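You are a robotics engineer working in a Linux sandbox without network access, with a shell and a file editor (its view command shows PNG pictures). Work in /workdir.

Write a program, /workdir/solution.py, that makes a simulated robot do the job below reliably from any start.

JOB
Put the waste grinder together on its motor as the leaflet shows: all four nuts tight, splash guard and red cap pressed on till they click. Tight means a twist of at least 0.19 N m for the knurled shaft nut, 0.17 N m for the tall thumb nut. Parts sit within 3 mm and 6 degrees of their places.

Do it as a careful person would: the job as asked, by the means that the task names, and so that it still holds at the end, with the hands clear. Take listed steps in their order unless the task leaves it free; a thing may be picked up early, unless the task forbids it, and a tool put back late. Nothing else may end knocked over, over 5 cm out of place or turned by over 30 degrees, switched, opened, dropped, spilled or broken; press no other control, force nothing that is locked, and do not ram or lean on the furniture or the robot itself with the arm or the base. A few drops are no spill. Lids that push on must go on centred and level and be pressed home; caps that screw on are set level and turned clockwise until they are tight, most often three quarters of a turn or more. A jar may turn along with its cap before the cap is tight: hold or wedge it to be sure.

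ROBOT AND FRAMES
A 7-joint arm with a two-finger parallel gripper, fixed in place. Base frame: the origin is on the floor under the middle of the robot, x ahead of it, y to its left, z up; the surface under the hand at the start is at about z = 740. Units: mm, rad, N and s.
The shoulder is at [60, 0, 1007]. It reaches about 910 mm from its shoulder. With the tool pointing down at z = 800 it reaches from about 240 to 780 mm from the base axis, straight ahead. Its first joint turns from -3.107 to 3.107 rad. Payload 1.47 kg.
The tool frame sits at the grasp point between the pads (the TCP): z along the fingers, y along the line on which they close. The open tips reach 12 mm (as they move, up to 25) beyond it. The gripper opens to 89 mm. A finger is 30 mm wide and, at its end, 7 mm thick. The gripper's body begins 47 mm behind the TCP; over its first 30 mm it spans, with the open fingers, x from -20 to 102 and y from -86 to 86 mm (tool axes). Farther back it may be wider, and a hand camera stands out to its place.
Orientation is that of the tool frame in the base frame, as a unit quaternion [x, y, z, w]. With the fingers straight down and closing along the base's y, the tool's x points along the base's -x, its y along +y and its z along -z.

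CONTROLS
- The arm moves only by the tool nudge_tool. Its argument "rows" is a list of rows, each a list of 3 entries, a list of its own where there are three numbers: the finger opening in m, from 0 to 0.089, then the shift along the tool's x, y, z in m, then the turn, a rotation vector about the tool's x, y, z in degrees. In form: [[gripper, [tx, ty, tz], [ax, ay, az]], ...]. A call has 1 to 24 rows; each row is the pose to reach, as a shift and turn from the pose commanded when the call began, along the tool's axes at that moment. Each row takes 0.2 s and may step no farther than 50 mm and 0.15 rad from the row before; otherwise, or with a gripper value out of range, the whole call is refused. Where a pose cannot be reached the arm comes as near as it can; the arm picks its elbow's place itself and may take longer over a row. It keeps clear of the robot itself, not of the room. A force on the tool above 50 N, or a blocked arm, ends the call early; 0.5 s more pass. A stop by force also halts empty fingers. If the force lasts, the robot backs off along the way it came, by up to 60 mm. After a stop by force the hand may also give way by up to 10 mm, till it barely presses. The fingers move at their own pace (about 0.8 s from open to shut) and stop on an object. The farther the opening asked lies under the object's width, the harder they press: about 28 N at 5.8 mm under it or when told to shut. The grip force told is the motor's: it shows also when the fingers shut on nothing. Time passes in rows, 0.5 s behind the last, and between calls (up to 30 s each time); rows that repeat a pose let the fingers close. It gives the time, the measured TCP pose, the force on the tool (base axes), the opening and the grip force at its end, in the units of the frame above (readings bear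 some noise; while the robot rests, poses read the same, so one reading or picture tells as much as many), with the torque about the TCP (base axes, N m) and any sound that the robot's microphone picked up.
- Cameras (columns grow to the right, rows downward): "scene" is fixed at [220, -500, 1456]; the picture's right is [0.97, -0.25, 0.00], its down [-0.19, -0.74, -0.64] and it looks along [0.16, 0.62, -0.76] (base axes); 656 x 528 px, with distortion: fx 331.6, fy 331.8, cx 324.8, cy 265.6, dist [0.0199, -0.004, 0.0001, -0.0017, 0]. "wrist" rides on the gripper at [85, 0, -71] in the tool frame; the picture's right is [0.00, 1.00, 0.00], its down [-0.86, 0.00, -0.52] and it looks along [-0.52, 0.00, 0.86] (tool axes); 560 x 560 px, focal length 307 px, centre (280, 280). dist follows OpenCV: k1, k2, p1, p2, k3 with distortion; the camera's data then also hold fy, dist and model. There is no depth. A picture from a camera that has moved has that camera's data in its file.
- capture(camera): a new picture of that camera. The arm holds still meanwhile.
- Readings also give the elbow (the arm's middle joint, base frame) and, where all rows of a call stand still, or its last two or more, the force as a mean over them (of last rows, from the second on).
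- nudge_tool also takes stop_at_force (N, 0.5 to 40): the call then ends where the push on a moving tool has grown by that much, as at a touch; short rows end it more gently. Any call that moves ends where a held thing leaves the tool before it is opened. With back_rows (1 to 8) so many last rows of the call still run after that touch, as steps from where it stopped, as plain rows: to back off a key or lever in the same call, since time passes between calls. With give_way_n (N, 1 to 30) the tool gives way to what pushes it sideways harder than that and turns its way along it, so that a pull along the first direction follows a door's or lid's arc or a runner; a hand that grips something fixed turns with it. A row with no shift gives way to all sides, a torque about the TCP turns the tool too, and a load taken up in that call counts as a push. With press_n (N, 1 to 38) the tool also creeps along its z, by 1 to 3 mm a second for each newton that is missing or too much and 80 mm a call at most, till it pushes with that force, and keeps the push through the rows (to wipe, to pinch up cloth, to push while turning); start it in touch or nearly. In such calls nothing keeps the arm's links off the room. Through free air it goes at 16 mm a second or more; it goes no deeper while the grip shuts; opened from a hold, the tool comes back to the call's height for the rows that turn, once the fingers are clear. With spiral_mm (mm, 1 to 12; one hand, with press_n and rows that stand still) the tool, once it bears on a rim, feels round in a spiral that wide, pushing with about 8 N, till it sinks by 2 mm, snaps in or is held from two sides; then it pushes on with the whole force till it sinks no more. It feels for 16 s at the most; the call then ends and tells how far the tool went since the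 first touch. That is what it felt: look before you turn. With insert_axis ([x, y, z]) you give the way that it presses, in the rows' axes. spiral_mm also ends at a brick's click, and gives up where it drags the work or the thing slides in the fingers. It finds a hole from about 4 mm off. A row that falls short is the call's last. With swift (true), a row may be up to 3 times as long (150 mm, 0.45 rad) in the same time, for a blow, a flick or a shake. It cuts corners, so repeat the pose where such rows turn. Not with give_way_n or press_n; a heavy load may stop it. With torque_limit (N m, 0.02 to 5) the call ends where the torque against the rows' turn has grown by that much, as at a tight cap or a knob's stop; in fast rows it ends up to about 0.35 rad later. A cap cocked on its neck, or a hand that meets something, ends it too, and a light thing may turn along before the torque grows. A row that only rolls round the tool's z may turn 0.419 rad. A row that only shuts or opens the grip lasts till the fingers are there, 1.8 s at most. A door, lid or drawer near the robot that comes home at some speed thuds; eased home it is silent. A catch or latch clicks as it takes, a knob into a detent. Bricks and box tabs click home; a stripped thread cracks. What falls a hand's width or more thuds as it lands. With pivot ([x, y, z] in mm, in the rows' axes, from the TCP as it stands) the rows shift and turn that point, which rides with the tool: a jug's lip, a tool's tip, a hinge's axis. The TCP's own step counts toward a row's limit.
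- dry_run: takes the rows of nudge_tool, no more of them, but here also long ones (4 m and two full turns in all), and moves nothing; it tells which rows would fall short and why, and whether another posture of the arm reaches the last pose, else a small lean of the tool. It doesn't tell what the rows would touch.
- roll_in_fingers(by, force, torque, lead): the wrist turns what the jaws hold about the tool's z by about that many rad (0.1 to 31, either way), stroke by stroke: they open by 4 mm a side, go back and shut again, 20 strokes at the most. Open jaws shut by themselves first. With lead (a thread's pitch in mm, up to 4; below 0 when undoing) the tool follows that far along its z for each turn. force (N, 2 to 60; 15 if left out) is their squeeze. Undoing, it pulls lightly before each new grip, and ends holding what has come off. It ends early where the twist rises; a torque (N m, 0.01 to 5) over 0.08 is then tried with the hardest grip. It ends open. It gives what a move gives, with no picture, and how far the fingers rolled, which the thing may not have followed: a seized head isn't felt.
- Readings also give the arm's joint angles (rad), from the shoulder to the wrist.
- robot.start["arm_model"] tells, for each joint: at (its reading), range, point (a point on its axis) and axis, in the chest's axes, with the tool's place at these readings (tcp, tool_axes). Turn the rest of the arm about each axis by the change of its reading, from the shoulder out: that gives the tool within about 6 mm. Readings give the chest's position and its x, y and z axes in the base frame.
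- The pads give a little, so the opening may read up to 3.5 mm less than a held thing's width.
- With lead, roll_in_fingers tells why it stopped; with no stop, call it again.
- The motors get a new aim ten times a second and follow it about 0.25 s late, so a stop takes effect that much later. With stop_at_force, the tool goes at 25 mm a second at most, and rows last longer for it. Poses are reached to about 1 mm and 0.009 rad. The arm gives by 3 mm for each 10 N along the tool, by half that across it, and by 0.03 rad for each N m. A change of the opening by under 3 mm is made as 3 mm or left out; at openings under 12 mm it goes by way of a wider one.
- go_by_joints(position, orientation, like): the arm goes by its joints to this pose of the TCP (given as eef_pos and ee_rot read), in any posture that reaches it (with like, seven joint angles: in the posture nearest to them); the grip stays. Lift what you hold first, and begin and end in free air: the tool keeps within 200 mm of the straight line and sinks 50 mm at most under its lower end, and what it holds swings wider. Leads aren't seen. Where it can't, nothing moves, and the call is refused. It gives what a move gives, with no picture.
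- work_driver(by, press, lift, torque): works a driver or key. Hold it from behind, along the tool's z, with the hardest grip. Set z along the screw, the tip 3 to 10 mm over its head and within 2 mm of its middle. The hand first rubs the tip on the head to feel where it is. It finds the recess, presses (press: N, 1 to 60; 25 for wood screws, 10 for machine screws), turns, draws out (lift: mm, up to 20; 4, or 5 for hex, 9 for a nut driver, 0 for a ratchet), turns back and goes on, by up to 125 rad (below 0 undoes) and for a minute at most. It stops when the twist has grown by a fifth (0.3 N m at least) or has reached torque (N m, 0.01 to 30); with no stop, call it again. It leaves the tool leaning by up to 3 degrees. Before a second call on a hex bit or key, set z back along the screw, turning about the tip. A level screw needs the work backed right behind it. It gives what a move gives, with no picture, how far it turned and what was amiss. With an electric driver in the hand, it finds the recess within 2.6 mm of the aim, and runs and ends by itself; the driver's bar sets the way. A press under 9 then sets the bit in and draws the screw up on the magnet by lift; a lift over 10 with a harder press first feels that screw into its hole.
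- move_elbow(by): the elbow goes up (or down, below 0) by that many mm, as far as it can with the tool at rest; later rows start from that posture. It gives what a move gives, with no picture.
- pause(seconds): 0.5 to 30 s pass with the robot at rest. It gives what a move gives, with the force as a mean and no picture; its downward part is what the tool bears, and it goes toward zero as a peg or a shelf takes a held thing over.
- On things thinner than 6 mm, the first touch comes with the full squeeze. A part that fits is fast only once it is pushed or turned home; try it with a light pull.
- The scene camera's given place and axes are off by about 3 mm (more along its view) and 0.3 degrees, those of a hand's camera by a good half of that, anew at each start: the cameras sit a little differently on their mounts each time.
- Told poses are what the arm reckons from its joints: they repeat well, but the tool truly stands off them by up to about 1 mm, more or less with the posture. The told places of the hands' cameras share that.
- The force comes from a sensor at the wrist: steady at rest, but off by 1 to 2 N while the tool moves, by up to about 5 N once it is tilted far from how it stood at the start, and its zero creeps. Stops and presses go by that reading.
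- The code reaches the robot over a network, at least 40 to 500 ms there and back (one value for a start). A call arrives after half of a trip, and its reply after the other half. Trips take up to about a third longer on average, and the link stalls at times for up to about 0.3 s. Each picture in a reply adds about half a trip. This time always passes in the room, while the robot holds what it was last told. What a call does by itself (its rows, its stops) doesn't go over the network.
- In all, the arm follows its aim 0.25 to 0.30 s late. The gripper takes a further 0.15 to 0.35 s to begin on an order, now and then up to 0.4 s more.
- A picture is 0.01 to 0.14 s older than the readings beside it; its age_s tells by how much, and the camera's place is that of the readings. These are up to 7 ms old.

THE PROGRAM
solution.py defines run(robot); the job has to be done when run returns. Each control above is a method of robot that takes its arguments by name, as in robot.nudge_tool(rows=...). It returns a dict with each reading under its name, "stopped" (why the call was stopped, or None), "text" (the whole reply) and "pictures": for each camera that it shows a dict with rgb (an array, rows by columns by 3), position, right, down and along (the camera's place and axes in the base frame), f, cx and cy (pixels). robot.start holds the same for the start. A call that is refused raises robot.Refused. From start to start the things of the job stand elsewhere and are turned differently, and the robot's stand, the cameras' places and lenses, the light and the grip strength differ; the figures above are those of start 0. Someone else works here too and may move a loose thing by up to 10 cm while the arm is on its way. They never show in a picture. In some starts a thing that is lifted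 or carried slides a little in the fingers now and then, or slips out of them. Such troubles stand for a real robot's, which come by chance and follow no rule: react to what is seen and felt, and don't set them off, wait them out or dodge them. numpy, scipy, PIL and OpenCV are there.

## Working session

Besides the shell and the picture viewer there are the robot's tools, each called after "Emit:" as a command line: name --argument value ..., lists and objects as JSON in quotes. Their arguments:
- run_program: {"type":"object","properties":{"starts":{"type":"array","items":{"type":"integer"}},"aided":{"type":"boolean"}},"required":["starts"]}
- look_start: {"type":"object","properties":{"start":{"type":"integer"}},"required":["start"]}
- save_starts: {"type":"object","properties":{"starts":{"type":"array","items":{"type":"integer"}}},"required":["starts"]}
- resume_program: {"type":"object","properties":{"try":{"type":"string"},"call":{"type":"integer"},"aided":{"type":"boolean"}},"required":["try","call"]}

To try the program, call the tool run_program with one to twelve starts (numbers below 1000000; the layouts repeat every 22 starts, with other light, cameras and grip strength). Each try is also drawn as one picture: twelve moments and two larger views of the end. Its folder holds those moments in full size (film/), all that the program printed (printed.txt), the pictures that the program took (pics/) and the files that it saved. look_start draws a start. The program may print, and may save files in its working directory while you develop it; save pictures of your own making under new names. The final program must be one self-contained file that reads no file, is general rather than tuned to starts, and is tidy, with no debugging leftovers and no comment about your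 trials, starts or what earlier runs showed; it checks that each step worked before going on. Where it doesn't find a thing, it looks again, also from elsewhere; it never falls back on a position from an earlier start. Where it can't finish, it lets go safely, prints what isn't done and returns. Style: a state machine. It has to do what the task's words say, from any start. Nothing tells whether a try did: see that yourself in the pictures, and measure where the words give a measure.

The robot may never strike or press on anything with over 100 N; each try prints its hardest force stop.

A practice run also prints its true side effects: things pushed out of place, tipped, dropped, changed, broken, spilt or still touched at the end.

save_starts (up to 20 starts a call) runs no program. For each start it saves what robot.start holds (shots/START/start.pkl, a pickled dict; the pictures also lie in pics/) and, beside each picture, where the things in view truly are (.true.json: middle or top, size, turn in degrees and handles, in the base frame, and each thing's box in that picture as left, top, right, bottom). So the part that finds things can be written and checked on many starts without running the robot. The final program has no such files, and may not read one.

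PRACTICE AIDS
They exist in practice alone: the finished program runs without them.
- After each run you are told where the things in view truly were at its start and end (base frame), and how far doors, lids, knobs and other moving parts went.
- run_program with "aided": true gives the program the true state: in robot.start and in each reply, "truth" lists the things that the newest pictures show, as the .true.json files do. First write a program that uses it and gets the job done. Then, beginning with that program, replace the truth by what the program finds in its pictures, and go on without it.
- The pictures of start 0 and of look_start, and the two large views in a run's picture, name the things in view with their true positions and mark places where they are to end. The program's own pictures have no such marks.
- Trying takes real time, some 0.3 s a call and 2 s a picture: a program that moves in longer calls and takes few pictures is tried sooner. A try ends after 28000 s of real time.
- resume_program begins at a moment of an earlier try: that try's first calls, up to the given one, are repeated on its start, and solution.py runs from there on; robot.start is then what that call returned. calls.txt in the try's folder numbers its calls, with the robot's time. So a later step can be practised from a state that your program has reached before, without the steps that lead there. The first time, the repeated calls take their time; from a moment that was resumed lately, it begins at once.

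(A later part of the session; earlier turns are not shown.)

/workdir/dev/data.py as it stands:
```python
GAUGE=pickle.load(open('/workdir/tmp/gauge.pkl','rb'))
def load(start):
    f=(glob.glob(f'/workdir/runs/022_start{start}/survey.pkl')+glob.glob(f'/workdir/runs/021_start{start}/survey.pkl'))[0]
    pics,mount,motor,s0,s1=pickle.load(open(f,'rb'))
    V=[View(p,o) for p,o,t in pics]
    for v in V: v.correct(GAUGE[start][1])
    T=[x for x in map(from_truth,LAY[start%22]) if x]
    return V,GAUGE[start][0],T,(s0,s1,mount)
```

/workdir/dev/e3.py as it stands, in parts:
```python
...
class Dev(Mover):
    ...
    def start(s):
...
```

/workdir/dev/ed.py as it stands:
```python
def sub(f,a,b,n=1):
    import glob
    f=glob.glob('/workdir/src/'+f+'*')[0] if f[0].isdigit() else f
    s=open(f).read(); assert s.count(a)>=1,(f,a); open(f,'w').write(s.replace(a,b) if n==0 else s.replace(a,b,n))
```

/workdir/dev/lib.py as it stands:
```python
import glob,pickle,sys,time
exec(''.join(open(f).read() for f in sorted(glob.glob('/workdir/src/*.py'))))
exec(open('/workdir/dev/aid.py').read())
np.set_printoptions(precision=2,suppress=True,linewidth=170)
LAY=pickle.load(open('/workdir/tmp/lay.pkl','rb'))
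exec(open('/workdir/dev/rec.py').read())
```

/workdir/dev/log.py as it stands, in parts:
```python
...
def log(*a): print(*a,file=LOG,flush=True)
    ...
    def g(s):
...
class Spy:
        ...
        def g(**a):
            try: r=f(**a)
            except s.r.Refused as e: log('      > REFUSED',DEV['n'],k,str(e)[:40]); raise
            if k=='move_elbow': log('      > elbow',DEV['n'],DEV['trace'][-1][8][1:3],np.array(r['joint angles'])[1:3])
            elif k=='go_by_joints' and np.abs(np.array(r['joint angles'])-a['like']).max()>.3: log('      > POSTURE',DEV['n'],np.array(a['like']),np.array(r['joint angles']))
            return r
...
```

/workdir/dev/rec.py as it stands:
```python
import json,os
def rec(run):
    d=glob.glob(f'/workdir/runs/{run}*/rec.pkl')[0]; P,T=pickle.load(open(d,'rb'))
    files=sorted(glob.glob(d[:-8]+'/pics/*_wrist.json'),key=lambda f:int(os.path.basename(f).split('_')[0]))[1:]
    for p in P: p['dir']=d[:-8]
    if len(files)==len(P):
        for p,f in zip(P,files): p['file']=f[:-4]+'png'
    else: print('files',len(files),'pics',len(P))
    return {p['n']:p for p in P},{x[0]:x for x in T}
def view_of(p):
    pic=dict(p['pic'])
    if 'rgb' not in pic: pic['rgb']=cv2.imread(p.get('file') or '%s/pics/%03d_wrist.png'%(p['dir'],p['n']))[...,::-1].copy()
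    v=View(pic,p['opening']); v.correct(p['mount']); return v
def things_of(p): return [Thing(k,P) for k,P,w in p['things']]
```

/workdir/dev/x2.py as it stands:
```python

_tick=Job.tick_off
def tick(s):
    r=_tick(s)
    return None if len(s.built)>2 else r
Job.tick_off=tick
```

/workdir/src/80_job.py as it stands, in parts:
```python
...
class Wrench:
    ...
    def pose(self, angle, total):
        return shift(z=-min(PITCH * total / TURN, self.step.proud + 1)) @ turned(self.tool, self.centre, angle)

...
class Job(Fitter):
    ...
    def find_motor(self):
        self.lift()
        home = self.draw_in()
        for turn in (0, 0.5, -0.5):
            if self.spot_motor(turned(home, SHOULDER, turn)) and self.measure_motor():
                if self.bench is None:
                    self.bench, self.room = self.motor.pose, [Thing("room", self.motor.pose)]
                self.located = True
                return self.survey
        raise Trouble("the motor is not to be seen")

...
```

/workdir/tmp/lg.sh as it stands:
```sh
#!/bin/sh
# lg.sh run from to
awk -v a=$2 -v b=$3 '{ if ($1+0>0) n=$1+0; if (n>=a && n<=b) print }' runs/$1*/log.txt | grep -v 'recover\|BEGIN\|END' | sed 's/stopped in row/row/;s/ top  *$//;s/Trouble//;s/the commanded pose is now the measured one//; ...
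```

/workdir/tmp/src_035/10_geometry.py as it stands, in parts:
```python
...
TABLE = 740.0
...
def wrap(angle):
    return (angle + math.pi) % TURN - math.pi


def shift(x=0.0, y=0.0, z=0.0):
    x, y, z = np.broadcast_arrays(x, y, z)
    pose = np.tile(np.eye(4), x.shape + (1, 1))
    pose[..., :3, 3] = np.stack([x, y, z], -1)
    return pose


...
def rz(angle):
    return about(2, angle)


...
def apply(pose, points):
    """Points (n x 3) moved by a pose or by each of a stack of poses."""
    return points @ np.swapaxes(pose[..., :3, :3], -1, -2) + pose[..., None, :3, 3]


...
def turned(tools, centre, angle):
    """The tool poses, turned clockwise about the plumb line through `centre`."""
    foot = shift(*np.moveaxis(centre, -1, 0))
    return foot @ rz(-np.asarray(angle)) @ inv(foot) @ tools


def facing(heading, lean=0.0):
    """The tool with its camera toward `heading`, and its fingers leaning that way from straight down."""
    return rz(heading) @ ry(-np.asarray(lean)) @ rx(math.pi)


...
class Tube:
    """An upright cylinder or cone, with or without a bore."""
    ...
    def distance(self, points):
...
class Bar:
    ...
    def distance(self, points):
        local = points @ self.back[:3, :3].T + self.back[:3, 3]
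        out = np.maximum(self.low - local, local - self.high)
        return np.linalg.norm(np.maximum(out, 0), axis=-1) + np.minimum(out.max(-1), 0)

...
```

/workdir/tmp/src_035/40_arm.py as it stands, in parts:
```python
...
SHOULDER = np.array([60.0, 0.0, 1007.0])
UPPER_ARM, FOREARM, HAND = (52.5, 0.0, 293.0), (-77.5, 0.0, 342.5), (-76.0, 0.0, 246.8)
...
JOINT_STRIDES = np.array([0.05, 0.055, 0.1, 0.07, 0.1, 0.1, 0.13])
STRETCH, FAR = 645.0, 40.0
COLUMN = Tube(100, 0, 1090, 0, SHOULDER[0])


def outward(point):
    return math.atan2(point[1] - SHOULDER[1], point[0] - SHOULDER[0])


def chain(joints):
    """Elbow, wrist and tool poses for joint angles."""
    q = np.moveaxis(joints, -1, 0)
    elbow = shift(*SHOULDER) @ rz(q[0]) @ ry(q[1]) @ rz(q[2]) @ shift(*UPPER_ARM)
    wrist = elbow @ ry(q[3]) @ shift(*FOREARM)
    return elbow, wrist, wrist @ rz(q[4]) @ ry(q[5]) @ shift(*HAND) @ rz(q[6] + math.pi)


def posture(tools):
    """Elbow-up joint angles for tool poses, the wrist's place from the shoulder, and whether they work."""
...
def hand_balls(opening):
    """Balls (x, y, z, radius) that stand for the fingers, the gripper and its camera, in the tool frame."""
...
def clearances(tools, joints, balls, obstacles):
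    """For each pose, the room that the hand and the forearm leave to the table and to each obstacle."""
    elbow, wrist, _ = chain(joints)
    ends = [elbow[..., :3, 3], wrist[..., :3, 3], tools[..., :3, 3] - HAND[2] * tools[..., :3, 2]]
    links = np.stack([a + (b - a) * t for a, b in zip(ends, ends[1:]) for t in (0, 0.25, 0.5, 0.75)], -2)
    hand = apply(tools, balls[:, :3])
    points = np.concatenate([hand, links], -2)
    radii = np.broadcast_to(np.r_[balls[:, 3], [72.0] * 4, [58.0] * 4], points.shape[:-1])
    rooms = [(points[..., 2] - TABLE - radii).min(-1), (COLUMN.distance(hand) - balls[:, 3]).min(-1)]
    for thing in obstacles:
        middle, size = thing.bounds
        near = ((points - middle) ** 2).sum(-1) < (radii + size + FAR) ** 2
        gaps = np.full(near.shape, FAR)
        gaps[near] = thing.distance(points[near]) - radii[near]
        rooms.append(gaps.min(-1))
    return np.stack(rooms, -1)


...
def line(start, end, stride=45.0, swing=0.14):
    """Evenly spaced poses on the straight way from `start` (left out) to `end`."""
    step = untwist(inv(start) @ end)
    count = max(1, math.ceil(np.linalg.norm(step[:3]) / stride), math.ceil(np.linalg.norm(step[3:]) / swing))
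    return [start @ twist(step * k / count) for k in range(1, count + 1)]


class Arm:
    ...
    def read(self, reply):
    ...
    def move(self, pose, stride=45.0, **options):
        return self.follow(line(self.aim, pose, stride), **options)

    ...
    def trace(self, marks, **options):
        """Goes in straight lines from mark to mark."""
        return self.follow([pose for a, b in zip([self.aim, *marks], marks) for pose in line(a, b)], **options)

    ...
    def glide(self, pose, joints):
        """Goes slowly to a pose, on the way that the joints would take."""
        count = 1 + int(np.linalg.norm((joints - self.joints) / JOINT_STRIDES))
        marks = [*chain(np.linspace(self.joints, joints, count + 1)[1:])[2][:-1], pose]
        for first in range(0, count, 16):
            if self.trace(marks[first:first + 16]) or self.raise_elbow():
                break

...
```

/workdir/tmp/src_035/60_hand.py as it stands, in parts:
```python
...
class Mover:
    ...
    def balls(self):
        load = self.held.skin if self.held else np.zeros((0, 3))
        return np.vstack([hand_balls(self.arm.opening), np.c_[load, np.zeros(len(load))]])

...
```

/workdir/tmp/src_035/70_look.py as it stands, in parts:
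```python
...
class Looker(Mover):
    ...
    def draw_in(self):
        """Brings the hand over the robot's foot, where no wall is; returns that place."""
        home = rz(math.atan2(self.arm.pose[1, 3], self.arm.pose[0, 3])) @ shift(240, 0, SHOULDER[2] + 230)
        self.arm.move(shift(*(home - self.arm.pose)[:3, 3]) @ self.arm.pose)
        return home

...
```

```bash
cd /workdir && cat > tmp/z4.py <<'EOF'
exec(open('/workdir/dev/lib.py').read())
import os,re
MAST=[Tube(28,0,1600,0,-107,167),Tube(70,1475,1610,0,-80,185)]
def mast(joints,opening=60):
    elbow,wrist,tools=chain(joints); balls=hand_balls(opening)
    ends=[elbow[...,:3,3],wrist[...,:3,3],tools[...,:3,3]-HAND[2]*tools[...,:3,2]]
    links=np.stack([a+(b-a)*t for a,b in zip(ends,ends[1:]) for t in (0,.25,.5,.75)],-2)
    hand=apply(tools,balls[:,:3])
    d=lambda P:np.minimum(MAST[0].distance(P),MAST[1].distance(P))
    return d(links[...,:1,:]).min(-1),d(links[...,1:4,:]).min(-1),d(links[...,4:,:]).min(-1),(d(hand)-balls[:,3]).min(-1)
if __name__=='__main__':
  for d in sorted(glob.glob('runs/03[1345]_start*')):
    if not os.path.exists(d+'/rec.pkl'): continue
    P,T=rec(os.path.basename(d)); ns=np.array(sorted(T)); J=np.array([T[n][8] for n in ns])
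    L=open(d+'/log.txt').read().split('\n')
    ref=[int(re.search(r'REFUSED (\d+)',l).group(1)) for l in L if 'REFUSED' in l]
    lean=[l.split()[1] for l in L if 'leant' in l]
    M=mast(J); st=int(d.split('start')[1]); late=ns>12
    if min(M[0].min()-80,M[1].min()-80,M[2].min()-100,M[3].min()-60)<0 or ref:
        print(os.path.basename(d),'lay',st%22,' '.join('%s %d@%d/%d@%d'%(k,m.min(),ns[m.argmin()],m[late].min(),ns[late][m[late].argmin()]) for k,m in zip(('elb','fore','wrist','hand'),M)),'REF',ref[:5],lean[:3],'j3max %.1f'%np.abs(J[late,2]).max())
EOF
python3 tmp/z4.py | cut -c1-230
```

```text
031_start47 lay 3 elb 25@1077/25@1077 fore 101@455/101@455 wrist 139@8/243@1087 hand 113@1/237@1087 REF [] [] j3max 0.4
031_start66 lay 0 elb 33@453/33@453 fore 108@453/108@453 wrist 201@8/243@461 hand 200@4/235@461 REF [] [] j3max 0.4
031_start73 lay 7 elb 136@24/136@24 fore 124@0/145@24 wrist 70@11/71@13 hand 15@13/15@13 REF [2, 7, 9, 13] [] j3max 0.6
031_start85 lay 19 elb 60@16/60@16 fore 110@16/110@16 wrist 202@8/321@28 hand 200@4/326@28 REF [] [] j3max 0.4
031_start87 lay 21 elb 64@527/64@527 fore 117@922/117@922 wrist 209@6/273@1018 hand 212@4/272@142 REF [] [] j3max 0.9
031_start92 lay 4 elb 65@88/65@88 fore 118@88/118@88 wrist 215@6/238@45 hand 218@4/229@45 REF [] [] j3max 0.5
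033_start100 lay 12 elb 118@852/118@852 fore 110@850/110@850 wrist 86@8/129@843 hand 56@8/115@843 REF [] [] j3max 0.8
033_start102 lay 14 elb 135@785/135@785 fore 32@11/132@783 wrist 19@1/171@57 hand -13@1/167@57 REF [2, 6, 8, 11] [] j3max 0.6
033_start103 lay 15 elb -2@19/-2@19 fore 82@19/82@19 wrist 295@1/344@19 hand 288@8/364@19 REF [16] [] j3max 0.4
033_start104 lay 16 elb 170@668/170@668 fore 103@19/103@19 wrist 42@1/56@16 hand -13@2/11@16 REF [2, 7, 13, 19] [] j3max 0.4
033_start88 lay 0 elb 35@81/35@81 fore 103@140/103@140 wrist 239@138/239@138 hand 227@131/227@131 REF [] [] j3max 0.5
033_start96 lay 8 elb 31@17/31@17 fore 101@17/101@17 wrist 144@1/264@29 hand 126@1/262@29 REF [] [] j3max 0.6
034_start22 lay 0 elb 33@60/33@60 fore 108@60/108@60 wrist 132@1/243@68 hand 111@1/235@68 REF [] [] j3max 0.5
034_start26 lay 4 elb 65@171/65@171 fore 119@171/119@171 wrist 147@1/239@102 hand 131@8/231@102 REF [] [] j3max 0.3
034_start30 lay 8 elb 31@16/31@16 fore 101@16/101@16 wrist 257@133/257@133 hand 251@133/251@133 REF [] [] j3max 0.5
034_start31 lay 9 elb 135@59/135@59 fore 115@15/115@15 wrist 43@1/50@13 hand -7@2/4@13 REF [2, 7, 10, 15] [] j3max 0.4
034_start36 lay 14 elb 76@121/76@121 fore 44@128/44@128 wrist 58@125/58@125 hand 51@125/51@125 REF [126] [] j3max 2.3
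035_start109 lay 21 elb 59@1/71@121 fore 117@1/124@123 wrist 263@1/275@129 hand 268@2/273@129 REF [] [] j3max 0.9
035_start110 lay 0 elb 63@16/63@16 fore 110@16/110@16 wrist 214@6/255@28 hand 218@2/250@28 REF [] [] j3max 0.4
035_start113 lay 3 elb 45@366/45@366 fore 106@366/106@366 wrist 254@376/254@376 hand 251@376/251@376 REF [] [] j3max 0.4
035_start114 lay 4 elb 61@335/61@335 fore 111@571/111@571 wrist 196@6/235@616 hand 193@1/226@616 REF [] [] j3max 0.2
035_start116 lay 6 elb 52@8/63@184 fore 112@184/112@184 wrist 273@6/301@157 hand 277@2/304@157 REF [] [] j3max 0.6
035_start118 lay 8 elb 9@1242/9@1242 fore 96@1242/96@1242 wrist 237@1/253@955 hand 244@2/246@955 REF [] [] j3max 0.5
035_start119 lay 9 elb 126@127/126@127 fore 44@7/55@16 wrist 46@1/60@140 hand -9@89/-9@89 REF [2, 6, 13, 15, 22] ['4', '13', '14'] j3max 2.8
035_start120 lay 10 elb 160@700/160@700 fore 98@8/156@700 wrist 55@8/166@92 hand 18@8/137@92 REF [] [] j3max 0.6
```

```bash
cd /workdir && cat dev/ed.py; cat tmp/v2.py | head -50; cat tmp/x2.py | head -40; ls tmp/*.py | tr '\n' ' '
```

```text
def sub(f,a,b,n=1):
    import glob
    f=glob.glob('/workdir/src/'+f+'*')[0] if f[0].isdigit() else f
    s=open(f).read(); assert s.count(a)>=1,(f,a); open(f,'w').write(s.replace(a,b) if n==0 else s.replace(a,b,n))
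# offline: discover on recorded surveys, then the whole plan chain with the real Job
exec(open('/workdir/dev/lib.py').read()); exec(open('/workdir/dev/data.py').read())
import os,resource
class FakeArm:
    opening=30; aim=pose=np.eye(4)
def mid(t): return (t.pose@shift(z=26.8))[:3,3] if t.kind=='thumb nut' else t.bounds[0]
def job_for(s,redo):
    j=Job.__new__(Job); j.arm=FakeArm(); j.held=j.move=None; j.slant=False; j.todo=list(LEAFLET); j.tries=0; j.mishaps=[]; j.surveyed=True; j.strays=[]; j.handled=set()
    f=f'tmp/job{s}.pkl'
    if redo or not os.path.exists(f):
        V,M,T,x=load(s); V=V[6:]; j.bench=M; j.built=[Thing('motor',M)]; j.loose=[]; leaf=find_leaflet(V,M); j.room=[Thing('room',M),leaf,Thing('easel',leaf.pose)]
        j.discover(V,(M@shift(30,-30))[:3,3],440); o=[]
        for c in j.loose:
            C=[t for t in T if t.kind==c.kind]
            if not C: continue
            t=min(C,key=lambda t:np.linalg.norm(mid(c)-mid(t))); e=np.linalg.norm(mid(c)-mid(t)); dy=math.degrees(wrap(2*(c.heading-t.heading))/2)
            if e>3.2 or c.score<.5 or c.kind=='plate' and abs(dy)>3 or c.lying and (c.leaning or t.leaning): o.append('%s%d(e%.0f y%.0f t%.0f/%.0f)'%(c.kind[:3],c.score*100,e,dy,math.degrees(tilt_of(c.pose)),math.degrees(tilt_of(t.pose))))
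        print(s%22,'SEE',*o,[k for k in STOCK if j.lacking(k)],'%dMB'%(resource.getrusage(0).ru_maxrss/1024),flush=True)
        pickle.dump((j.bench,j.built,j.loose,j.room),open(f,'wb'))
    j.bench,j.built,j.loose,j.room=pickle.load(open(f,'rb')); return j
if 'A' not in globals():
  for s in map(int,sys.argv[2:]):
    t0=time.time(); j=job_for(s,sys.argv[1]=='redo'); out=[]
    while j.todo:
        try: nx=j.plan()
        except Trouble as e: out.append('!!'+str(e)); j.todo.pop(0); continue
        if nx.__name__!='approach': out.append('!!'+nx.__name__); break
        m=j.move; j.loose.remove(m.thing); j.arm.aim=j.arm.pose=m.tool; j.arm.opening=m.hold.width; j.slant=m.hold.slant; j.held=Thing(m.thing.kind,inv(m.tool)@m.thing.pose)
        ways={low:j.low_way(low,raised(j.tool_for(m.goal),m.step.drop)) for low in (30,50,70)}
        low=max(ways,key=lambda low: len(ways[low]) - low / 25 + 9 * (len(ways[low]) == WAY_MARKS)); w=ways[low]
        lean=math.degrees(math.asin(m.tool[2,0]))
        out.append('%s%s%s%s%s:%d@%d'%(m.thing.kind[:3],'>'+m.step.on[0].upper() if m.step.on in('table','holder') else '',{4:'k',3:'e',10:'A'}.get(m.hold.cost,''),'/%d'%lean if abs(lean)>10 else '','$%d'%m.cost if m.cost>12 else '',len(w),low//10))
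        j.held=None; part=Thing(m.thing.kind,m.goal)
        if m.step is j.todo[0]: j.built.append(part); j.todo.pop(0); j.tries=0
        else: j.loose.append(part)
    print(s%22,*out,'%.0fs'%(time.time()-t0),flush=True)
# offline: redo a recorded survey with the present code, and plan
A=1; exec(open('/workdir/tmp/v2.py').read())
def job_at(P,n,handled):
    p=P[n]; j=Job.__new__(Job); j.arm=FakeArm(); j.held=j.move=None; j.slant=False; j.tries=0; j.mishaps=[]; j.surveyed=True; j.strays=[]; j.handled=set(handled)
    j.loose,j.built,j.room=([Thing(k,Q.copy()) for k,Q,w in p['things'] if w==W] for W in('loose','built','room'))
    j.bench=j.room[0].pose; j.todo=list(LEAFLET)[len(j.built)-1:]
    return j
def truths(P,ns):
    T={}
    for n in ns:
        for t in P[n]['truth'] or []:
            if t['name'] in NAMES: T[(t['name'],round(t['centre'][0]/6),round(t['centre'][1]/6))]=t
    return list(T.values())
if __name__=='__main__' and len(sys.argv)>1 and ':' in sys.argv[1]:
  for arg in sys.argv[1:]:
    r,n=arg.split(':'); n=int(n); P,_=rec(r); ns=[k for k in P if k>=n and P[k]['state']=='survey'][:9]; V=[view_of(P[k]) for k in ns]
    j=job_at(P,ns[0],STOCK); old=list(j.loose); t0=time.time(); j.refresh(V,(j.bench@shift(30,-30))[:3,3],440)
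    print(arg,'lack',[k for k in STOCK if j.lacking(k)],'%.0fs'%(time.time()-t0))
    for t in j.loose:
        if t not in old: print('   new',t.kind,'%.2f/%d'%(t.score,t.seen),mid(t),'tilt %.0f'%math.degrees(tilt_of(t.pose)))
    for t in truths(P,ns):
        if 'thumb' in t['name']: print('   true',t['centre'],t.get('tilt'))
    for k in range(6):
        t0=time.time()
        try: nx=j.plan()
        except Trouble as e: print('   !!',e); break
        m=j.move
        if not m: break
        end=m.goal@inv(m.thing.pose)@m.tool
        print('   plan',m.thing.kind,mid(m.thing),'->',m.step.on,'cost %.1f w %.0f'%(m.cost,m.hold.width),'lean %.0f -> %.0f'%(math.degrees(math.asin(m.tool[2,0])),math.degrees(math.asin(end[2,0]))),'tilt %.0f'%math.degrees(tilt_of(m.goal)),'%.0fs'%(time.time()-t0))
        j.loose.remove(m.thing); part=Thing(m.thing.kind,m.goal)
        if m.thing.inverted: part.pose=shift(*mid(part)[:2],TABLE)@rz(part.heading)@LYING
        if m.step is j.todo[0]: j.built.append(part); j.todo.pop(0)
        else: j.loose.append(part)
        if j.todo[0].kind=='guard': break
tmp/e1.py tmp/e2.py tmp/e8.py tmp/f.py tmp/g.py tmp/hist.py tmp/kin.py tmp/lay.py tmp/leaf.py tmp/m1.py tmp/m2.py tmp/m3.py tmp/mont.py tmp/sh.py tmp/t1.py tmp/t10.py tmp/t11.py tmp/t12.py tmp/t13.py tmp/t14.py tmp/t15.py tmp/t16.py tmp/t17.py tmp/t18.py tmp/t19.py tmp/t2.py tmp/t20.py tmp/t21.py tmp/t22.py tmp/t3.py tmp/t4.py tmp/t5.py tmp/t6.py tmp/t7.py tmp/t8.py tmp/t9.py tmp/tr.py tmp/u1.py tmp/u2.py tmp/u3.py tmp/u4.py tmp/u5.py tmp/u6.py tmp/u7.py tmp/u8.py tmp/u9.py tmp/v1.py tmp/v2.py tmp/v3.py tmp/v4.py tmp/v5.py tmp/w1.py tmp/w2.py tmp/w3.py tmp/w4.py tmp/w5.py tmp/x1.py tmp/x2.py tmp/x3.py tmp/x4.py tmp/x5.py tmp/x5c.py tmp/x6.py tmp/x7.py tmp/x8.py tmp/x9.py tmp/y1.py tmp/y2.py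 tmp/y3.py tmp/y4.py tmp/y5.py tmp/y6.py tmp/y7.py tmp/y8.py tmp/y9.py tmp/z1.py tmp/z2.py tmp/z3.py tmp/z4.py 
```

```bash
cd /workdir && ls tmp/job*.pkl | tr '\n' ' '; python3 - <<'EOF'
exec(open('dev/ed.py').read())
sub('40','''COLUMN = Tube(100, 0, 1090, 0, SHOULDER[0])
''','''COLUMN, MAST = Tube(100, 0, 1090, 0, SHOULDER[0]), Tube(50, 0, 1600, 0, -107, 167)
''')
sub('40','''    """For each pose, the room that the hand and the forearm leave to the table and to each obstacle."""''',
'''    """For each pose, the room that the hand and the forearm leave to the table, the robot and each obstacle."""''')
sub('40','''    links = np.stack([a + (b - a) * t for a, b in zip(ends, ends[1:]) for t in (0, 0.25, 0.5, 0.75)], -2)
''','''    links = np.stack([a + (b - a) * t for a, b in zip(ends, ends[1:]) for t in (0, 0.25, 0.5, 0.75)], -2)
''')
sub('40','''    points = np.concatenate([hand, links], -2)
    radii = np.broadcast_to(np.r_[balls[:, 3], [72.0] * 4, [58.0] * 4], points.shape[:-1])
    rooms = [(points[..., 2] - TABLE - radii).min(-1), (COLUMN.distance(hand) - balls[:, 3]).min(-1)]
''','''    points = np.concatenate([links, hand], -2)
    radii = np.broadcast_to(np.r_[[72.0] * 4, [58.0] * 4, balls[:, 3]], points.shape[:-1])
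    rooms = [(points[..., 2] - TABLE - radii).min(-1), (COLUMN.distance(hand) - balls[:, 3]).min(-1),
             (MAST.distance(points) - radii)[..., 3:].min(-1)]
''')
sub('40','''        count = 1 + int(np.linalg.norm((joints - self.joints) / JOINT_STRIDES))
        marks = [*chain(np.linspace(self.joints, joints, count + 1)[1:])[2][:-1], pose]
''','''        start = posture(self.aim)[0]
        start[6] = self.joints[6] + wrap(start[6] - self.joints[6])
        count = 1 + int(np.linalg.norm((joints - start) / JOINT_STRIDES))
        marks = [*chain(np.linspace(start, joints, count + 1)[1:])[2][:-1], pose]
''')
sub('70','''        """Brings the hand over the robot's foot, where no wall is; returns that place."""
        home = rz(math.atan2(self.arm.pose[1, 3], self.arm.pose[0, 3])) @ shift(240, 0, SHOULDER[2] + 230)
''','''        """Brings the hand over the robot's foot, where no wall is, on the side off its mast; returns that place."""
        home = rz(min(math.atan2(self.arm.pose[1, 3], self.arm.pose[0, 3]), 0.8)) @ shift(240, 0, SHOULDER[2] + 230)
''')
sub('80','for turn in (0, 0.5, -0.5):','for turn in (0, -0.4, 0.3):')
EOF
cat > tmp/z5.py <<'EOF'
exec(open('/workdir/tmp/z4.py').read().split("if __name__")[0].replace('MAST','M2'))
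S={}
for f in glob.glob('shots/*/start.pkl'): S[int(f.split('/')[1])]=np.array(pickle.load(open(f,'rb'))['eef_pos'])
for d in glob.glob('runs/03[35]_start*'):
    if os.path.exists(d+'/rec.pkl'): S[int(d.split('start')[1])]=rec(os.path.basename(d))[1][0][2][:3,3]
for s,p in sorted(S.items()):
    h=math.atan2(p[1],p[0])
    if h<1.35: continue
    home=(rz(.8)@shift(240,0,1237))[:3,3]; tools=shift(*np.linspace(p,home,15).T)@facing(math.pi); J,_,g=posture(tools); M=mast(J,89)
    print(s,s%22,p.round(),'%.2f'%h,[int(m.min()) for m in M],[int(m[0]) for m in M],g.all())
for t in (0,-.4,.3):
    home=turned(rz(.8)@shift(240,0,1237),SHOULDER,t); J=posture(home@facing(np.array([2.85,2.2,-2.2,-2.85])))[0]; print(t,home[:3,3],[m.round() for m in mast(J,89)],J[:,6])
EOF
python3 tmp/z5.py
```

```text
tmp/job23.pkl tmp/job25.pkl tmp/job26.pkl tmp/job27.pkl tmp/job28.pkl tmp/job33.pkl tmp/job35.pkl tmp/job37.pkl 2 2 [  76.  364. 1079.] 1.36 [253, 150, 131, 112] [253, 151, 188, 164] True
9 9 [  16.  413. 1131.] 1.53 [211, 117, 106, 91] [211, 121, 150, 156] True
31 9 [  18.  415. 1133.] 1.53 [209, 116, 106, 92] [209, 122, 150, 157] True
38 16 [   6.  392. 1100.] 1.56 [231, 120, 108, 89] [231, 120, 158, 140] True
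58 14 [  32.  367. 1071.] 1.48 [255, 127, 122, 99] [255, 127, 162, 138] True
73 7 [  45.  356. 1142.] 1.44 [254, 123, 107, 91] [254, 125, 124, 119] True
77 11 [  61.  455. 1162.] 1.44 [178, 117, 121, 111] [178, 140, 182, 197] True
102 14 [ -77.  384. 1161.] 1.77 [211, 79, 59, 43] [211, 79, 90, 99] True
104 16 [  19.  388. 1108.] 1.52 [235, 126, 110, 91] [235, 126, 153, 144] True
119 9 [  30.  497. 1123.] 1.51 [156, 121, 119, 108] [156, 129, 219, 234] True
120 10 [  63.  314. 1119.] 1.37 [277, 141, 119, 96] [289, 141, 136, 114] True
0 [ 167.21  172.17 1237.  ] [array([278., 278., 278., 278.]), array([155., 155., 155., 155.]), array([151., 151., 151., 151.]), array([131., 131., 131., 131.])] [-2.64 -1.99  2.41  3.06]
-0.4 [  91.7   200.32 1237.  ] [array([317., 317., 317., 317.]), array([134., 134., 134., 134.]), array([97., 97., 97., 97.]), array([55., 55., 55., 55.])] [-2.64 -1.99  2.41  3.06]
0.3 [ 213.3   132.79 1237.  ] [array([242., 242., 242., 242.]), array([172., 172., 172., 172.]), array([187., 187., 187., 187.]), array([181., 181., 181., 181.])] [-2.64 -1.99  2.41  3.06]
```

```bash
cd /workdir && python3 - <<'EOF'
exec(open('dev/ed.py').read())
sub('70','''        """Brings the hand over the robot's foot, where no wall is, on the side off its mast; returns that place."""
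        home = rz(min(math.atan2(self.arm.pose[1, 3], self.arm.pose[0, 3]), 0.8)) @ shift(240, 0, SHOULDER[2] + 230)
        self.arm.move(shift(*(home - self.arm.pose)[:3, 3]) @ self.arm.pose)
''','''        """Brings the hand away from the robot's mast and over its foot, where no wall is; returns that place."""
        tool = turned(self.arm.pose, SHOULDER, max(outward(self.arm.pose[:3, 3]) - 1, 0))
        home = shift(*SHOULDER) @ rz(outward(tool[:3, 3])) @ shift(200, 0, 230)
        self.arm.trace([tool, shift(*(home - tool)[:3, 3]) @ tool])
''')
sub('80','for turn in (0, -0.4, 0.3):','for turn in (0, 0.5, -0.25):')
EOF
cat > tmp/z5.py <<'EOF'
exec(open('/workdir/tmp/z4.py').read().split("if __name__")[0].replace('MAST','M2'))
S={}
for f in glob.glob('shots/*/start.pkl'): S[int(f.split('/')[1])]=np.array(pickle.load(open(f,'rb'))['eef_pos'])
for d in glob.glob('runs/03[35]_start*'):
    if os.path.exists(d+'/rec.pkl'): S[int(d.split('start')[1])]=rec(os.path.basename(d))[1][0][2][:3,3]
for s,p in sorted(S.items()):
    h=math.atan2(p[1],p[0])
    if h<1.45: continue
    pose=shift(*p)@facing(math.pi); tool = turned(pose, SHOULDER, max(outward(pose[:3, 3]) - 1, 0)); home = shift(*SHOULDER) @ rz(outward(tool[:3, 3])) @ shift(200, 0, 230)
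    tools=np.array(line(pose,tool)+line(tool,shift(*(home - tool)[:3, 3]) @ tool)); J,_,g=posture(tools); M=mast(J,89)
    print(s,s%22,p.round(),'%.2f'%h,[int(m.min()) for m in M],[int(m[0]) for m in M],g.all())
for t in (0,.5,-.25):
    h=turned(home,SHOULDER,t); J=posture(h@facing(np.array([2.85,2.2,-2.2,-2.85])))[0]; print(t,h[:3,3],[m.round() for m in mast(J,89)],J[:,6])
EOF
python3 tmp/z5.py; cat dev/data.py; cp tmp/job*.pkl /tmp/ 2>/dev/null; ls runs | grep -E "^02[12]" | tr '\n' ' '
```

```text
9 9 [  16.  413. 1131.] 1.53 [208, 137, 152, 131] [219, 137, 159, 164] True
31 9 [  18.  415. 1133.] 1.53 [208, 137, 152, 131] [217, 137, 160, 165] True
38 16 [   6.  392. 1100.] 1.56 [215, 136, 152, 131] [239, 136, 166, 154] True
58 14 [  32.  367. 1071.] 1.48 [227, 146, 152, 131] [260, 146, 180, 156] True
102 14 [ -77.  384. 1161.] 1.77 [209, 96, 95, 100] [226, 96, 95, 100] True
104 16 [  19.  388. 1108.] 1.52 [217, 143, 152, 131] [242, 143, 164, 161] True
119 9 [  30.  497. 1123.] 1.51 [168, 143, 152, 131] [168, 143, 226, 241] True
0 [ 168.06  168.29 1237.  ] [array([278., 278., 278., 278.]), array([156., 156., 156., 156.]), array([152., 152., 152., 152.]), array([132., 131., 132., 132.])] [-2.85 -2.2   2.2   2.85]
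0.5 [ 235.52   95.89 1237.  ] [array([214., 214., 214., 214.]), array([182., 182., 182., 182.]), array([209., 209., 209., 209.]), array([211., 205., 211., 211.])] [-2.85 -2.2   2.2   2.85]
-0.25 [ 123.06  189.8  1237.  ] [array([304., 304., 304., 304.]), array([143., 143., 143., 143.]), array([121., 121., 121., 121.]), array([86., 86., 86., 86.])] [-2.85 -2.2   2.2   2.85]
GAUGE=pickle.load(open('/workdir/tmp/gauge.pkl','rb'))
def load(start):
    f=(glob.glob(f'/workdir/runs/022_start{start}/survey.pkl')+glob.glob(f'/workdir/runs/021_start{start}/survey.pkl'))[0]
    pics,mount,motor,s0,s1=pickle.load(open(f,'rb'))
    V=[View(p,o) for p,o,t in pics]
    for v in V: v.correct(GAUGE[start][1])
    T=[x for x in map(from_truth,LAY[start%22]) if x]
    return V,GAUGE[start][0],T,(s0,s1,mount)
021_start22 021_start23 021_start24 021_start25 021_start26 021_start27 021_start28 021_start29 021_start30 021_start31 021_start32 022_start27 022_start31 022_start33 022_start34 022_start35 022_start36 022_start37 022_start38 022_start39 022_start40 022_start41 022_start42 
```

```bash
cd /workdir && tmp/lg.sh 035_start119 295 420 | grep -v "elbow\|out of reach" | cut -c1-190 | head -40; echo; tmp/lg.sh 035_start114 60 260 | grep -v "elbow\|out of reach" | cut -c1-190 | head -60
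```

```text
 295 plan == lug -> plate cost 15.1 lean 0 j7 -1.5 
 295 approach 0.76/60 off 1.2 ERR[-0.6 0.2 0.4] yaw-1.2
 301 grip open 16.0 sq 27.7 
 > 304 row 3: the held thing left the tool; 
 304 carry TROUBLE ('stopped while lifting: row 3: the held thing left the tool; ') open 0.0 sq 22.7 F [0.1 -0.3 -0.1]
 motor 0.70 fits 1 [0 0. 0] 1s
 motor 0.74 fits 29 [0 0. 0] 2s
 306 survey hop73 rin59 gua71 hol73 thu72 thu69 thu65 cap71 sha76 lack ['lug'] (19s)
 342 plan TROUBLE ('no lug is to be seen') open 9.9 sq 0.1 F [0.3 0 -0.1]
 motor 0.68 fits 1 [0 0. 0] 1s
 motor 0.74 fits 33 [0 0. 0] 2s
 342 survey hop73 rin59 gua71 hol73 thu72 thu69 thu65 cap71 sha76 lack ['lug'] (21s)
 378 plan TROUBLE ('no lug is to be seen') open 9.9 sq 0.0 F [0.1 -0.3 0 ]
 motor 0.67 fits 1 [0 0. 0] 1s
 motor 0.73 fits 29 [0 0. 0] 3s
 378 survey hop73 rin59 gua71 hol73 thu72 thu69 thu65 cap71 sha76 lack ['lug'] (20s)
 414 plan TROUBLE ('no lug is to be seen') open 9.9 sq 0.0 F [0.3 -0.3 0 ]
 motor 0.67 fits 1 [0 0. 0] 1s
 motor 0.75 fits 25 [0 0. 0] 2s
 414 survey hop73 rin59 gua71 hol73 thu72 thu69 thu65 cap71 sha76 lack ['lug'] (16s)

 61 grip open 28.3 sq 7.0 
 70 align ERR[0.1 -0.2 -0.6] | base 0.51/515 [0.1 0 0.1] ERR[1.1 -0.3 0.0] yaw0.1 
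 72 seat n1 over -0.6 dxy [-0.5 -0.2] F [-0.2 -0.1 0.7] 
 75 check 0.68/67 [-0.2 -1. 0 ] ERR[0.4 -0.2 0.5] 
 76 plan == spacer -> motor cost 5.8 lean -7 j7 -0.6 
 76 approach 0.65/79 off 2.3 ERR[0.5 -0.7 0.0] top lug36 lug25 lug26 lug28 
 82 grip open 22.0 sq 27.7 
 90 align ERR[-0.7 -0.1 -0.1] | base 0.52/598 [0.1 -0.1 0.1] ERR[1.2 -0.4 0.0] yaw0.1 
 92 seat n2 over 0.7 dxy [-0.2 -0.2] F [-0.2 -0.1 0 ] 
 96 check 0.71/59 [0.5 0.1 0 ] ERR[0.4 -0.3 -0.0] 
 97 plan == plate -> motor cost 4.8 lean 0 j7 0.7 
 97 approach 0.52/331 off 0.2 ERR[0.8 -1.0 0.4] yaw-0.1 top thu38 thu17 thu29 thu28 thu35 
 103 grip open 25.9 sq 28.2 
 111 align ERR[0.3 0.9 0.2] yaw-0.4 | base 0.55/386 [0.1 0.1 0.2] ERR[0.2 -0.2 -0.0] yaw0.2 
 113 seat n1 over 0.2 dxy [0.5 0.3] F [-0.2 0.2 -2. ] 
 116 check 0.59/314 [0 -0.1 -0.2] ERR[0.3 -0.1 0.2] yaw-0.1 
 117 plan == lug -> plate cost 8.3 lean 0 j7 -0.4 
 117 approach 0.59/86 off 2.3 ERR[0.5 -1.0 -0.5] yaw1.2 top thu25 
 123 grip open 16.1 sq 27.8 
 131 align ERR[-1.2 -1.4 -0.4] tilt2 yaw8.9 | base 0.56/185 [-0.5 0.4 0.6] ERR[-0.1 -0.7 0.2] yaw0.5 
 133 seat n1 over -1.6 dxy [0.6 -0.6] F [-0.6 -0.2 1.2] 
 136 check 0.43/71 [-0.5 -0.6 3.1] ERR[-1.3 -0.6 0.5] yaw8.5 
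 137 plan == lug -> table cost -3.5 lean -4 j7 -2.8 h3 (7s)
 137 approach 0.28/87 off 2.4 ERR[2.9 -2.8 -0.5] yaw-0.2 top thu25 lug29 lug32 lug26 lug27 lug26 lug25 lug22 
 143 grip open 24.8 sq 28.0 
 152 align 
 153 seat n1 over -0.2 dxy [-0.2 0.1] F [-0.4 0.7 2.6] 
 156 check 0.41/85 [-0.7 1.9 -5.7] ERR[-2.2 -0.7 -0.5] yaw0.5 
 157 plan == lug -> plate cost 8.3 lean 0 j7 -0.4 
 157 approach 0.38/78 off 1.3 ERR[-1.7 0.5 -0.5] yaw-3.7 top lug26 lug37 lug32 lug38 lug28 lug31 lug29 
 163 grip open 16.1 sq 28.0 
 172 align ERR[0.1 -0.1 0.0] yaw-0.5 | base 0.59/310 [0.4 -0.8 -0.2] ERR[0.7 -0.2 0.2] yaw0.3 
 > 178 the tool went since the first touch: [-0.5, 0.8, -4.9] | row 2: it sank and bears again, or is held from two sides; 
 174 seat n7 over 0.7 dxy [1.5 1.1] F [0 -2.7 1.8] 
 183 check 0.36/64 [1. 1. 5.4] ERR[1.8 5.3 -6.6] tilt53 yaw-25.7 
 184 plan == lug -> plate cost 14.9 lean 0 j7 -1.3 
 184 approach 0.33/64 off 1.0 ERR[2.7 4.5 -6.6] tilt53 yaw-22.1 top thu23 lug34 lug26 lug32 lug29 lug33 lug27 lug31 lug28 
 190 grip open 16.1 sq 27.5 
 196 align ERR[0.6 7.1 -6.7] tilt43 yaw-12.8 | base 0.62/304 [0.9 0.2 1.9] ERR[0.4 -0.3 0.2] yaw0.1 
 198 seat n1 over -1.3 dxy [1.3 0.6] F [-0.1 -1.7 2.1] 
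 201 check 0.39/66 [1.6 -0.1 6.3] ERR[1.8 8.4 -6.6] tilt44 yaw-20.9 
 202 plan == lug -> plate cost 15.1 lean 0 j7 -1.3 
 202 approach 0.50/26 off 3.6 ERR[11.2 -86.3 -131.5] tilt44 yaw70.8 top thu23 lug33 lug29 lug35 lug29 lug35 lug35 lug36 lug34 lug37 REPLAN 
 206 examine lug was tilt 0 views 4 best 0.08 | thumb nut 0.54 tilt 82 ERR[3.4 -3.2 0.6] tilt82 
 motor 0.58 fits 1 [0 0. 0] 1s
 motor 0.66 fits 29 [0 0. 0] 2s
 222 survey hop62 rin43 gua58 hol59 thu60 thu55 cap58 sha55 thu54 lack ['lug'] (20s)
 260 plan TROUBLE ('no lug is to be seen') open 59.5 sq 0.1 F [-0.9 0.1 0.4]
 motor 0.56 fits 1 [0 0. 0] 1s
 motor 0.60 fits 25 [0 0. 0] 2s
 260 survey hop62 rin43 gua58 hol59 thu60 thu55 cap58 sha55 thu54 lack ['lug'] (21s)
```

```bash
cd /workdir && cat src/20_parts.py; cat dev/rec.py
```

```text
# ---------------------------------------------------------------- the parts

EARS = (0.0, math.radians(110), -math.radians(110))
STUD_CIRCLE, PIN_CIRCLE, INLET_CIRCLE, PEG_PITCH = 82.0, 33.0, 66.0, 42.0
FLOOR, RIM, STUD_TOP, SHAFT_TOP = 103.0, 115.0, 136.0, 148.0
STUDS = [(STUD_CIRCLE * math.cos(a), STUD_CIRCLE * math.sin(a)) for a in EARS]

SOLIDS = {
    "motor": [Tube(62, 97, RIM, 59), Tube(59, 0, FLOOR), Tube(6, FLOOR, 135), Tube(3.6, 135, SHAFT_TOP)]
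    + [Bar((61, 91), (-8.7, 8.7), (107, RIM), rz(a)) for a in EARS]
    + [Tube(3, RIM, STUD_TOP, 0, x, y) for x, y in STUDS],
    "seal": [Tube(15, 0, 9, 6.3)],
    "spacer": [Tube(11, 0, 10, 6.3)],
    "plate": [Tube(52, 0, 4), Tube(13, 4, 16.5, 6.3)]
    + [Tube(3.2, 4, 16.5, 0, x) for x in (PIN_CIRCLE, -PIN_CIRCLE)]
    + [Dots(2.2, (-16, 0, 16), ys, 4) for ys in ((28, 40), (-28, -40))],
    "lug": [Tube(8, 0, 11, 4), Bar((6, 16.6), (-5.3, 5.3), (0, 11))],
    "shaft nut": [Tube(12.8, 0, 16, 4.2)],
    "ring": [Tube(57, 0, 40, 54.2)],
    "hopper": [Tube(62, 0, 34), Tube(62, 34, 66, 36, top=39.5), Tube(39.5, 66, 81.5, 36),
               Tube(11, 50, 54.5, 0, -INLET_CIRCLE), Tube(7.6, 54.5, 70.3, 0, -INLET_CIRCLE)]
    + [Bar((61, 75), (-7.8, 7.8), (0, 5), rz(a)) for a in EARS]
    + [Tube(9.7, 0, 5, 3.8, x, y) for x, y in STUDS],
    "thumb nut": [Tube(7, 0, 40, 3.6), Tube(12.5, 40, 53.6)],
    "guard": [Tube(45, 0, 11.7, 40), Tube(45, 11.7, 14.7, 22)],
    "cap": [Tube(11, 0, 18.6), Dots(8, [0], [0], 0)],
    "holder": [Bar((-62, 62), (-20, 20), (0, 8.5))]
    + [Tube(2.7, 8.5, 22, 0, x) for x in (-PEG_PITCH, 0, PEG_PITCH)],
    "leaflet": [Bar((0, 2), (-210, 210), (0, 310), ry(math.radians(31.5)))],
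    "easel": [Bar((35, 195), (-210, 210), (0, 50)), Bar((90, 195), (-210, 210), (0, 140))],
    # The wall and the next job's things, in the bench frame.
    "room": [Bar((-900, 900), (347, 700), (-700, 900)),
             Bar((0, 200), (-900, -428), (0, 310), shift(180) @ ry(math.radians(31.5))),
             Bar((57, 105), (-900, -392), (0, 112)), Bar((-244, -12), (-900, -395), (0, 34)),
             Bar((-244, 57), (-900, -460), (0, 45))],
}
STOCK = {"hopper": 1, "plate": 1, "ring": 1, "guard": 1, "holder": 1, "thumb nut": 3,
         "seal": 1, "cap": 1, "shaft nut": 1, "spacer": 1, "lug": 2}
ROUND = ("seal", "spacer", "shaft nut", "ring", "thumb nut", "guard", "cap")
PEGS = shift(np.array([-PEG_PITCH, 0, PEG_PITCH]), 0, 8.5)
LYING = shift(-27, 0, 6.9) @ ry(math.radians(82))


def tipped(kind, tilt):
    """The pose in which the kind touches the ground, tipped by an angle about its middle."""
    pose = ry(tilt) @ shift(*-Thing(kind, np.eye(4)).bounds[0])
    return shift(z=-Thing(kind, pose).skin[:, 2].min()) @ pose


@dataclass(eq=False)
class Thing:
    """A part at a pose; `score` and `seen` tell how well and on how many edge points it matched a picture.

    It is `doubtful` as long as it isn't known which way up it has landed.
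    """
    kind: str
    pose: np.ndarray
    score: float = 1.0
    seen: int = 0
    doubtful: bool = False

    @property
    def solids(self):
        return SOLIDS[self.kind]

    @property
    def bounds(self):
        """The middle and the radius of a ball round it."""
        middle = np.mean([solid.middle for solid in self.solids if solid.size], 0)
        size = max(np.linalg.norm(solid.middle - middle) + solid.size for solid in self.solids)
        return apply(self.pose, middle[None])[0], size

    @property
    def skin(self):
        """Points on its rims and corners."""
        return apply(self.pose, np.vstack([solid.edges(solid.middle)[0][::4] for solid in self.solids]))

    @property
    def lying(self):
        return 0.8 < tilt_of(self.pose) < 2.4

    @property
    def inverted(self):
        return tilt_of(self.pose) >= 2.4

    @property
    def reclining(self):
        """Whether it is a thumb nut on its side, as they come."""
        return self.lying and self.kind == "thumb nut"

    @property
    def leaning(self):
        return self.reclining and abs(tilt_of(self.pose) - tilt_of(LYING)) > 0.1

    @property
    def overturned(self):
        return self.inverted or self.lying and not self.reclining

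    @property
    def merit(self):
        """Weighs matches with different numbers of edge points against each other."""
        return self.score * math.sqrt(self.seen)

    @property
    def heading(self):
        return math.atan2(self.pose[1, 2], self.pose[0, 2]) if self.lying else heading_of(self.pose)

    def distance(self, points):
        local = apply(inv(self.pose), points)
        return np.min([solid.distance(local) for solid in self.solids], 0)

    def upended(self):
        return replace(self, pose=self.pose @ shift(z=self.solids[0].high) @ rx(math.pi))

    def grounded(self):
        return replace(self, pose=shift(z=TABLE - self.skin[:, 2].min()) @ self.pose)

    def settled(self):
        """The thing at rest on the table, after it has tipped back to the last quarter turn."""
        tilt = (tilt_of(self.pose) + 0.05) // (TURN / 4) * TURN / 4
        foot = shift(*self.bounds[0][:2], TABLE) @ rz(self.heading + math.pi * self.inverted)
        return replace(self, pose=foot @ tipped(self.kind, tilt))
import json,os
def rec(run):
    d=glob.glob(f'/workdir/runs/{run}*/rec.pkl')[0]; P,T=pickle.load(open(d,'rb'))
    files=sorted(glob.glob(d[:-8]+'/pics/*_wrist.json'),key=lambda f:int(os.path.basename(f).split('_')[0]))[1:]
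    for p in P: p['dir']=d[:-8]
    if len(files)==len(P):
        for p,f in zip(P,files): p['file']=f[:-4]+'png'
    else: print('files',len(files),'pics',len(P))
    return {p['n']:p for p in P},{x[0]:x for x in T}
def view_of(p):
    pic=dict(p['pic'])
    if 'rgb' not in pic: pic['rgb']=cv2.imread(p.get('file') or '%s/pics/%03d_wrist.png'%(p['dir'],p['n']))[...,::-1].copy()
    v=View(pic,p['opening']); v.correct(p['mount']); return v
def things_of(p): return [Thing(k,P) for k,P,w in p['things']]
```

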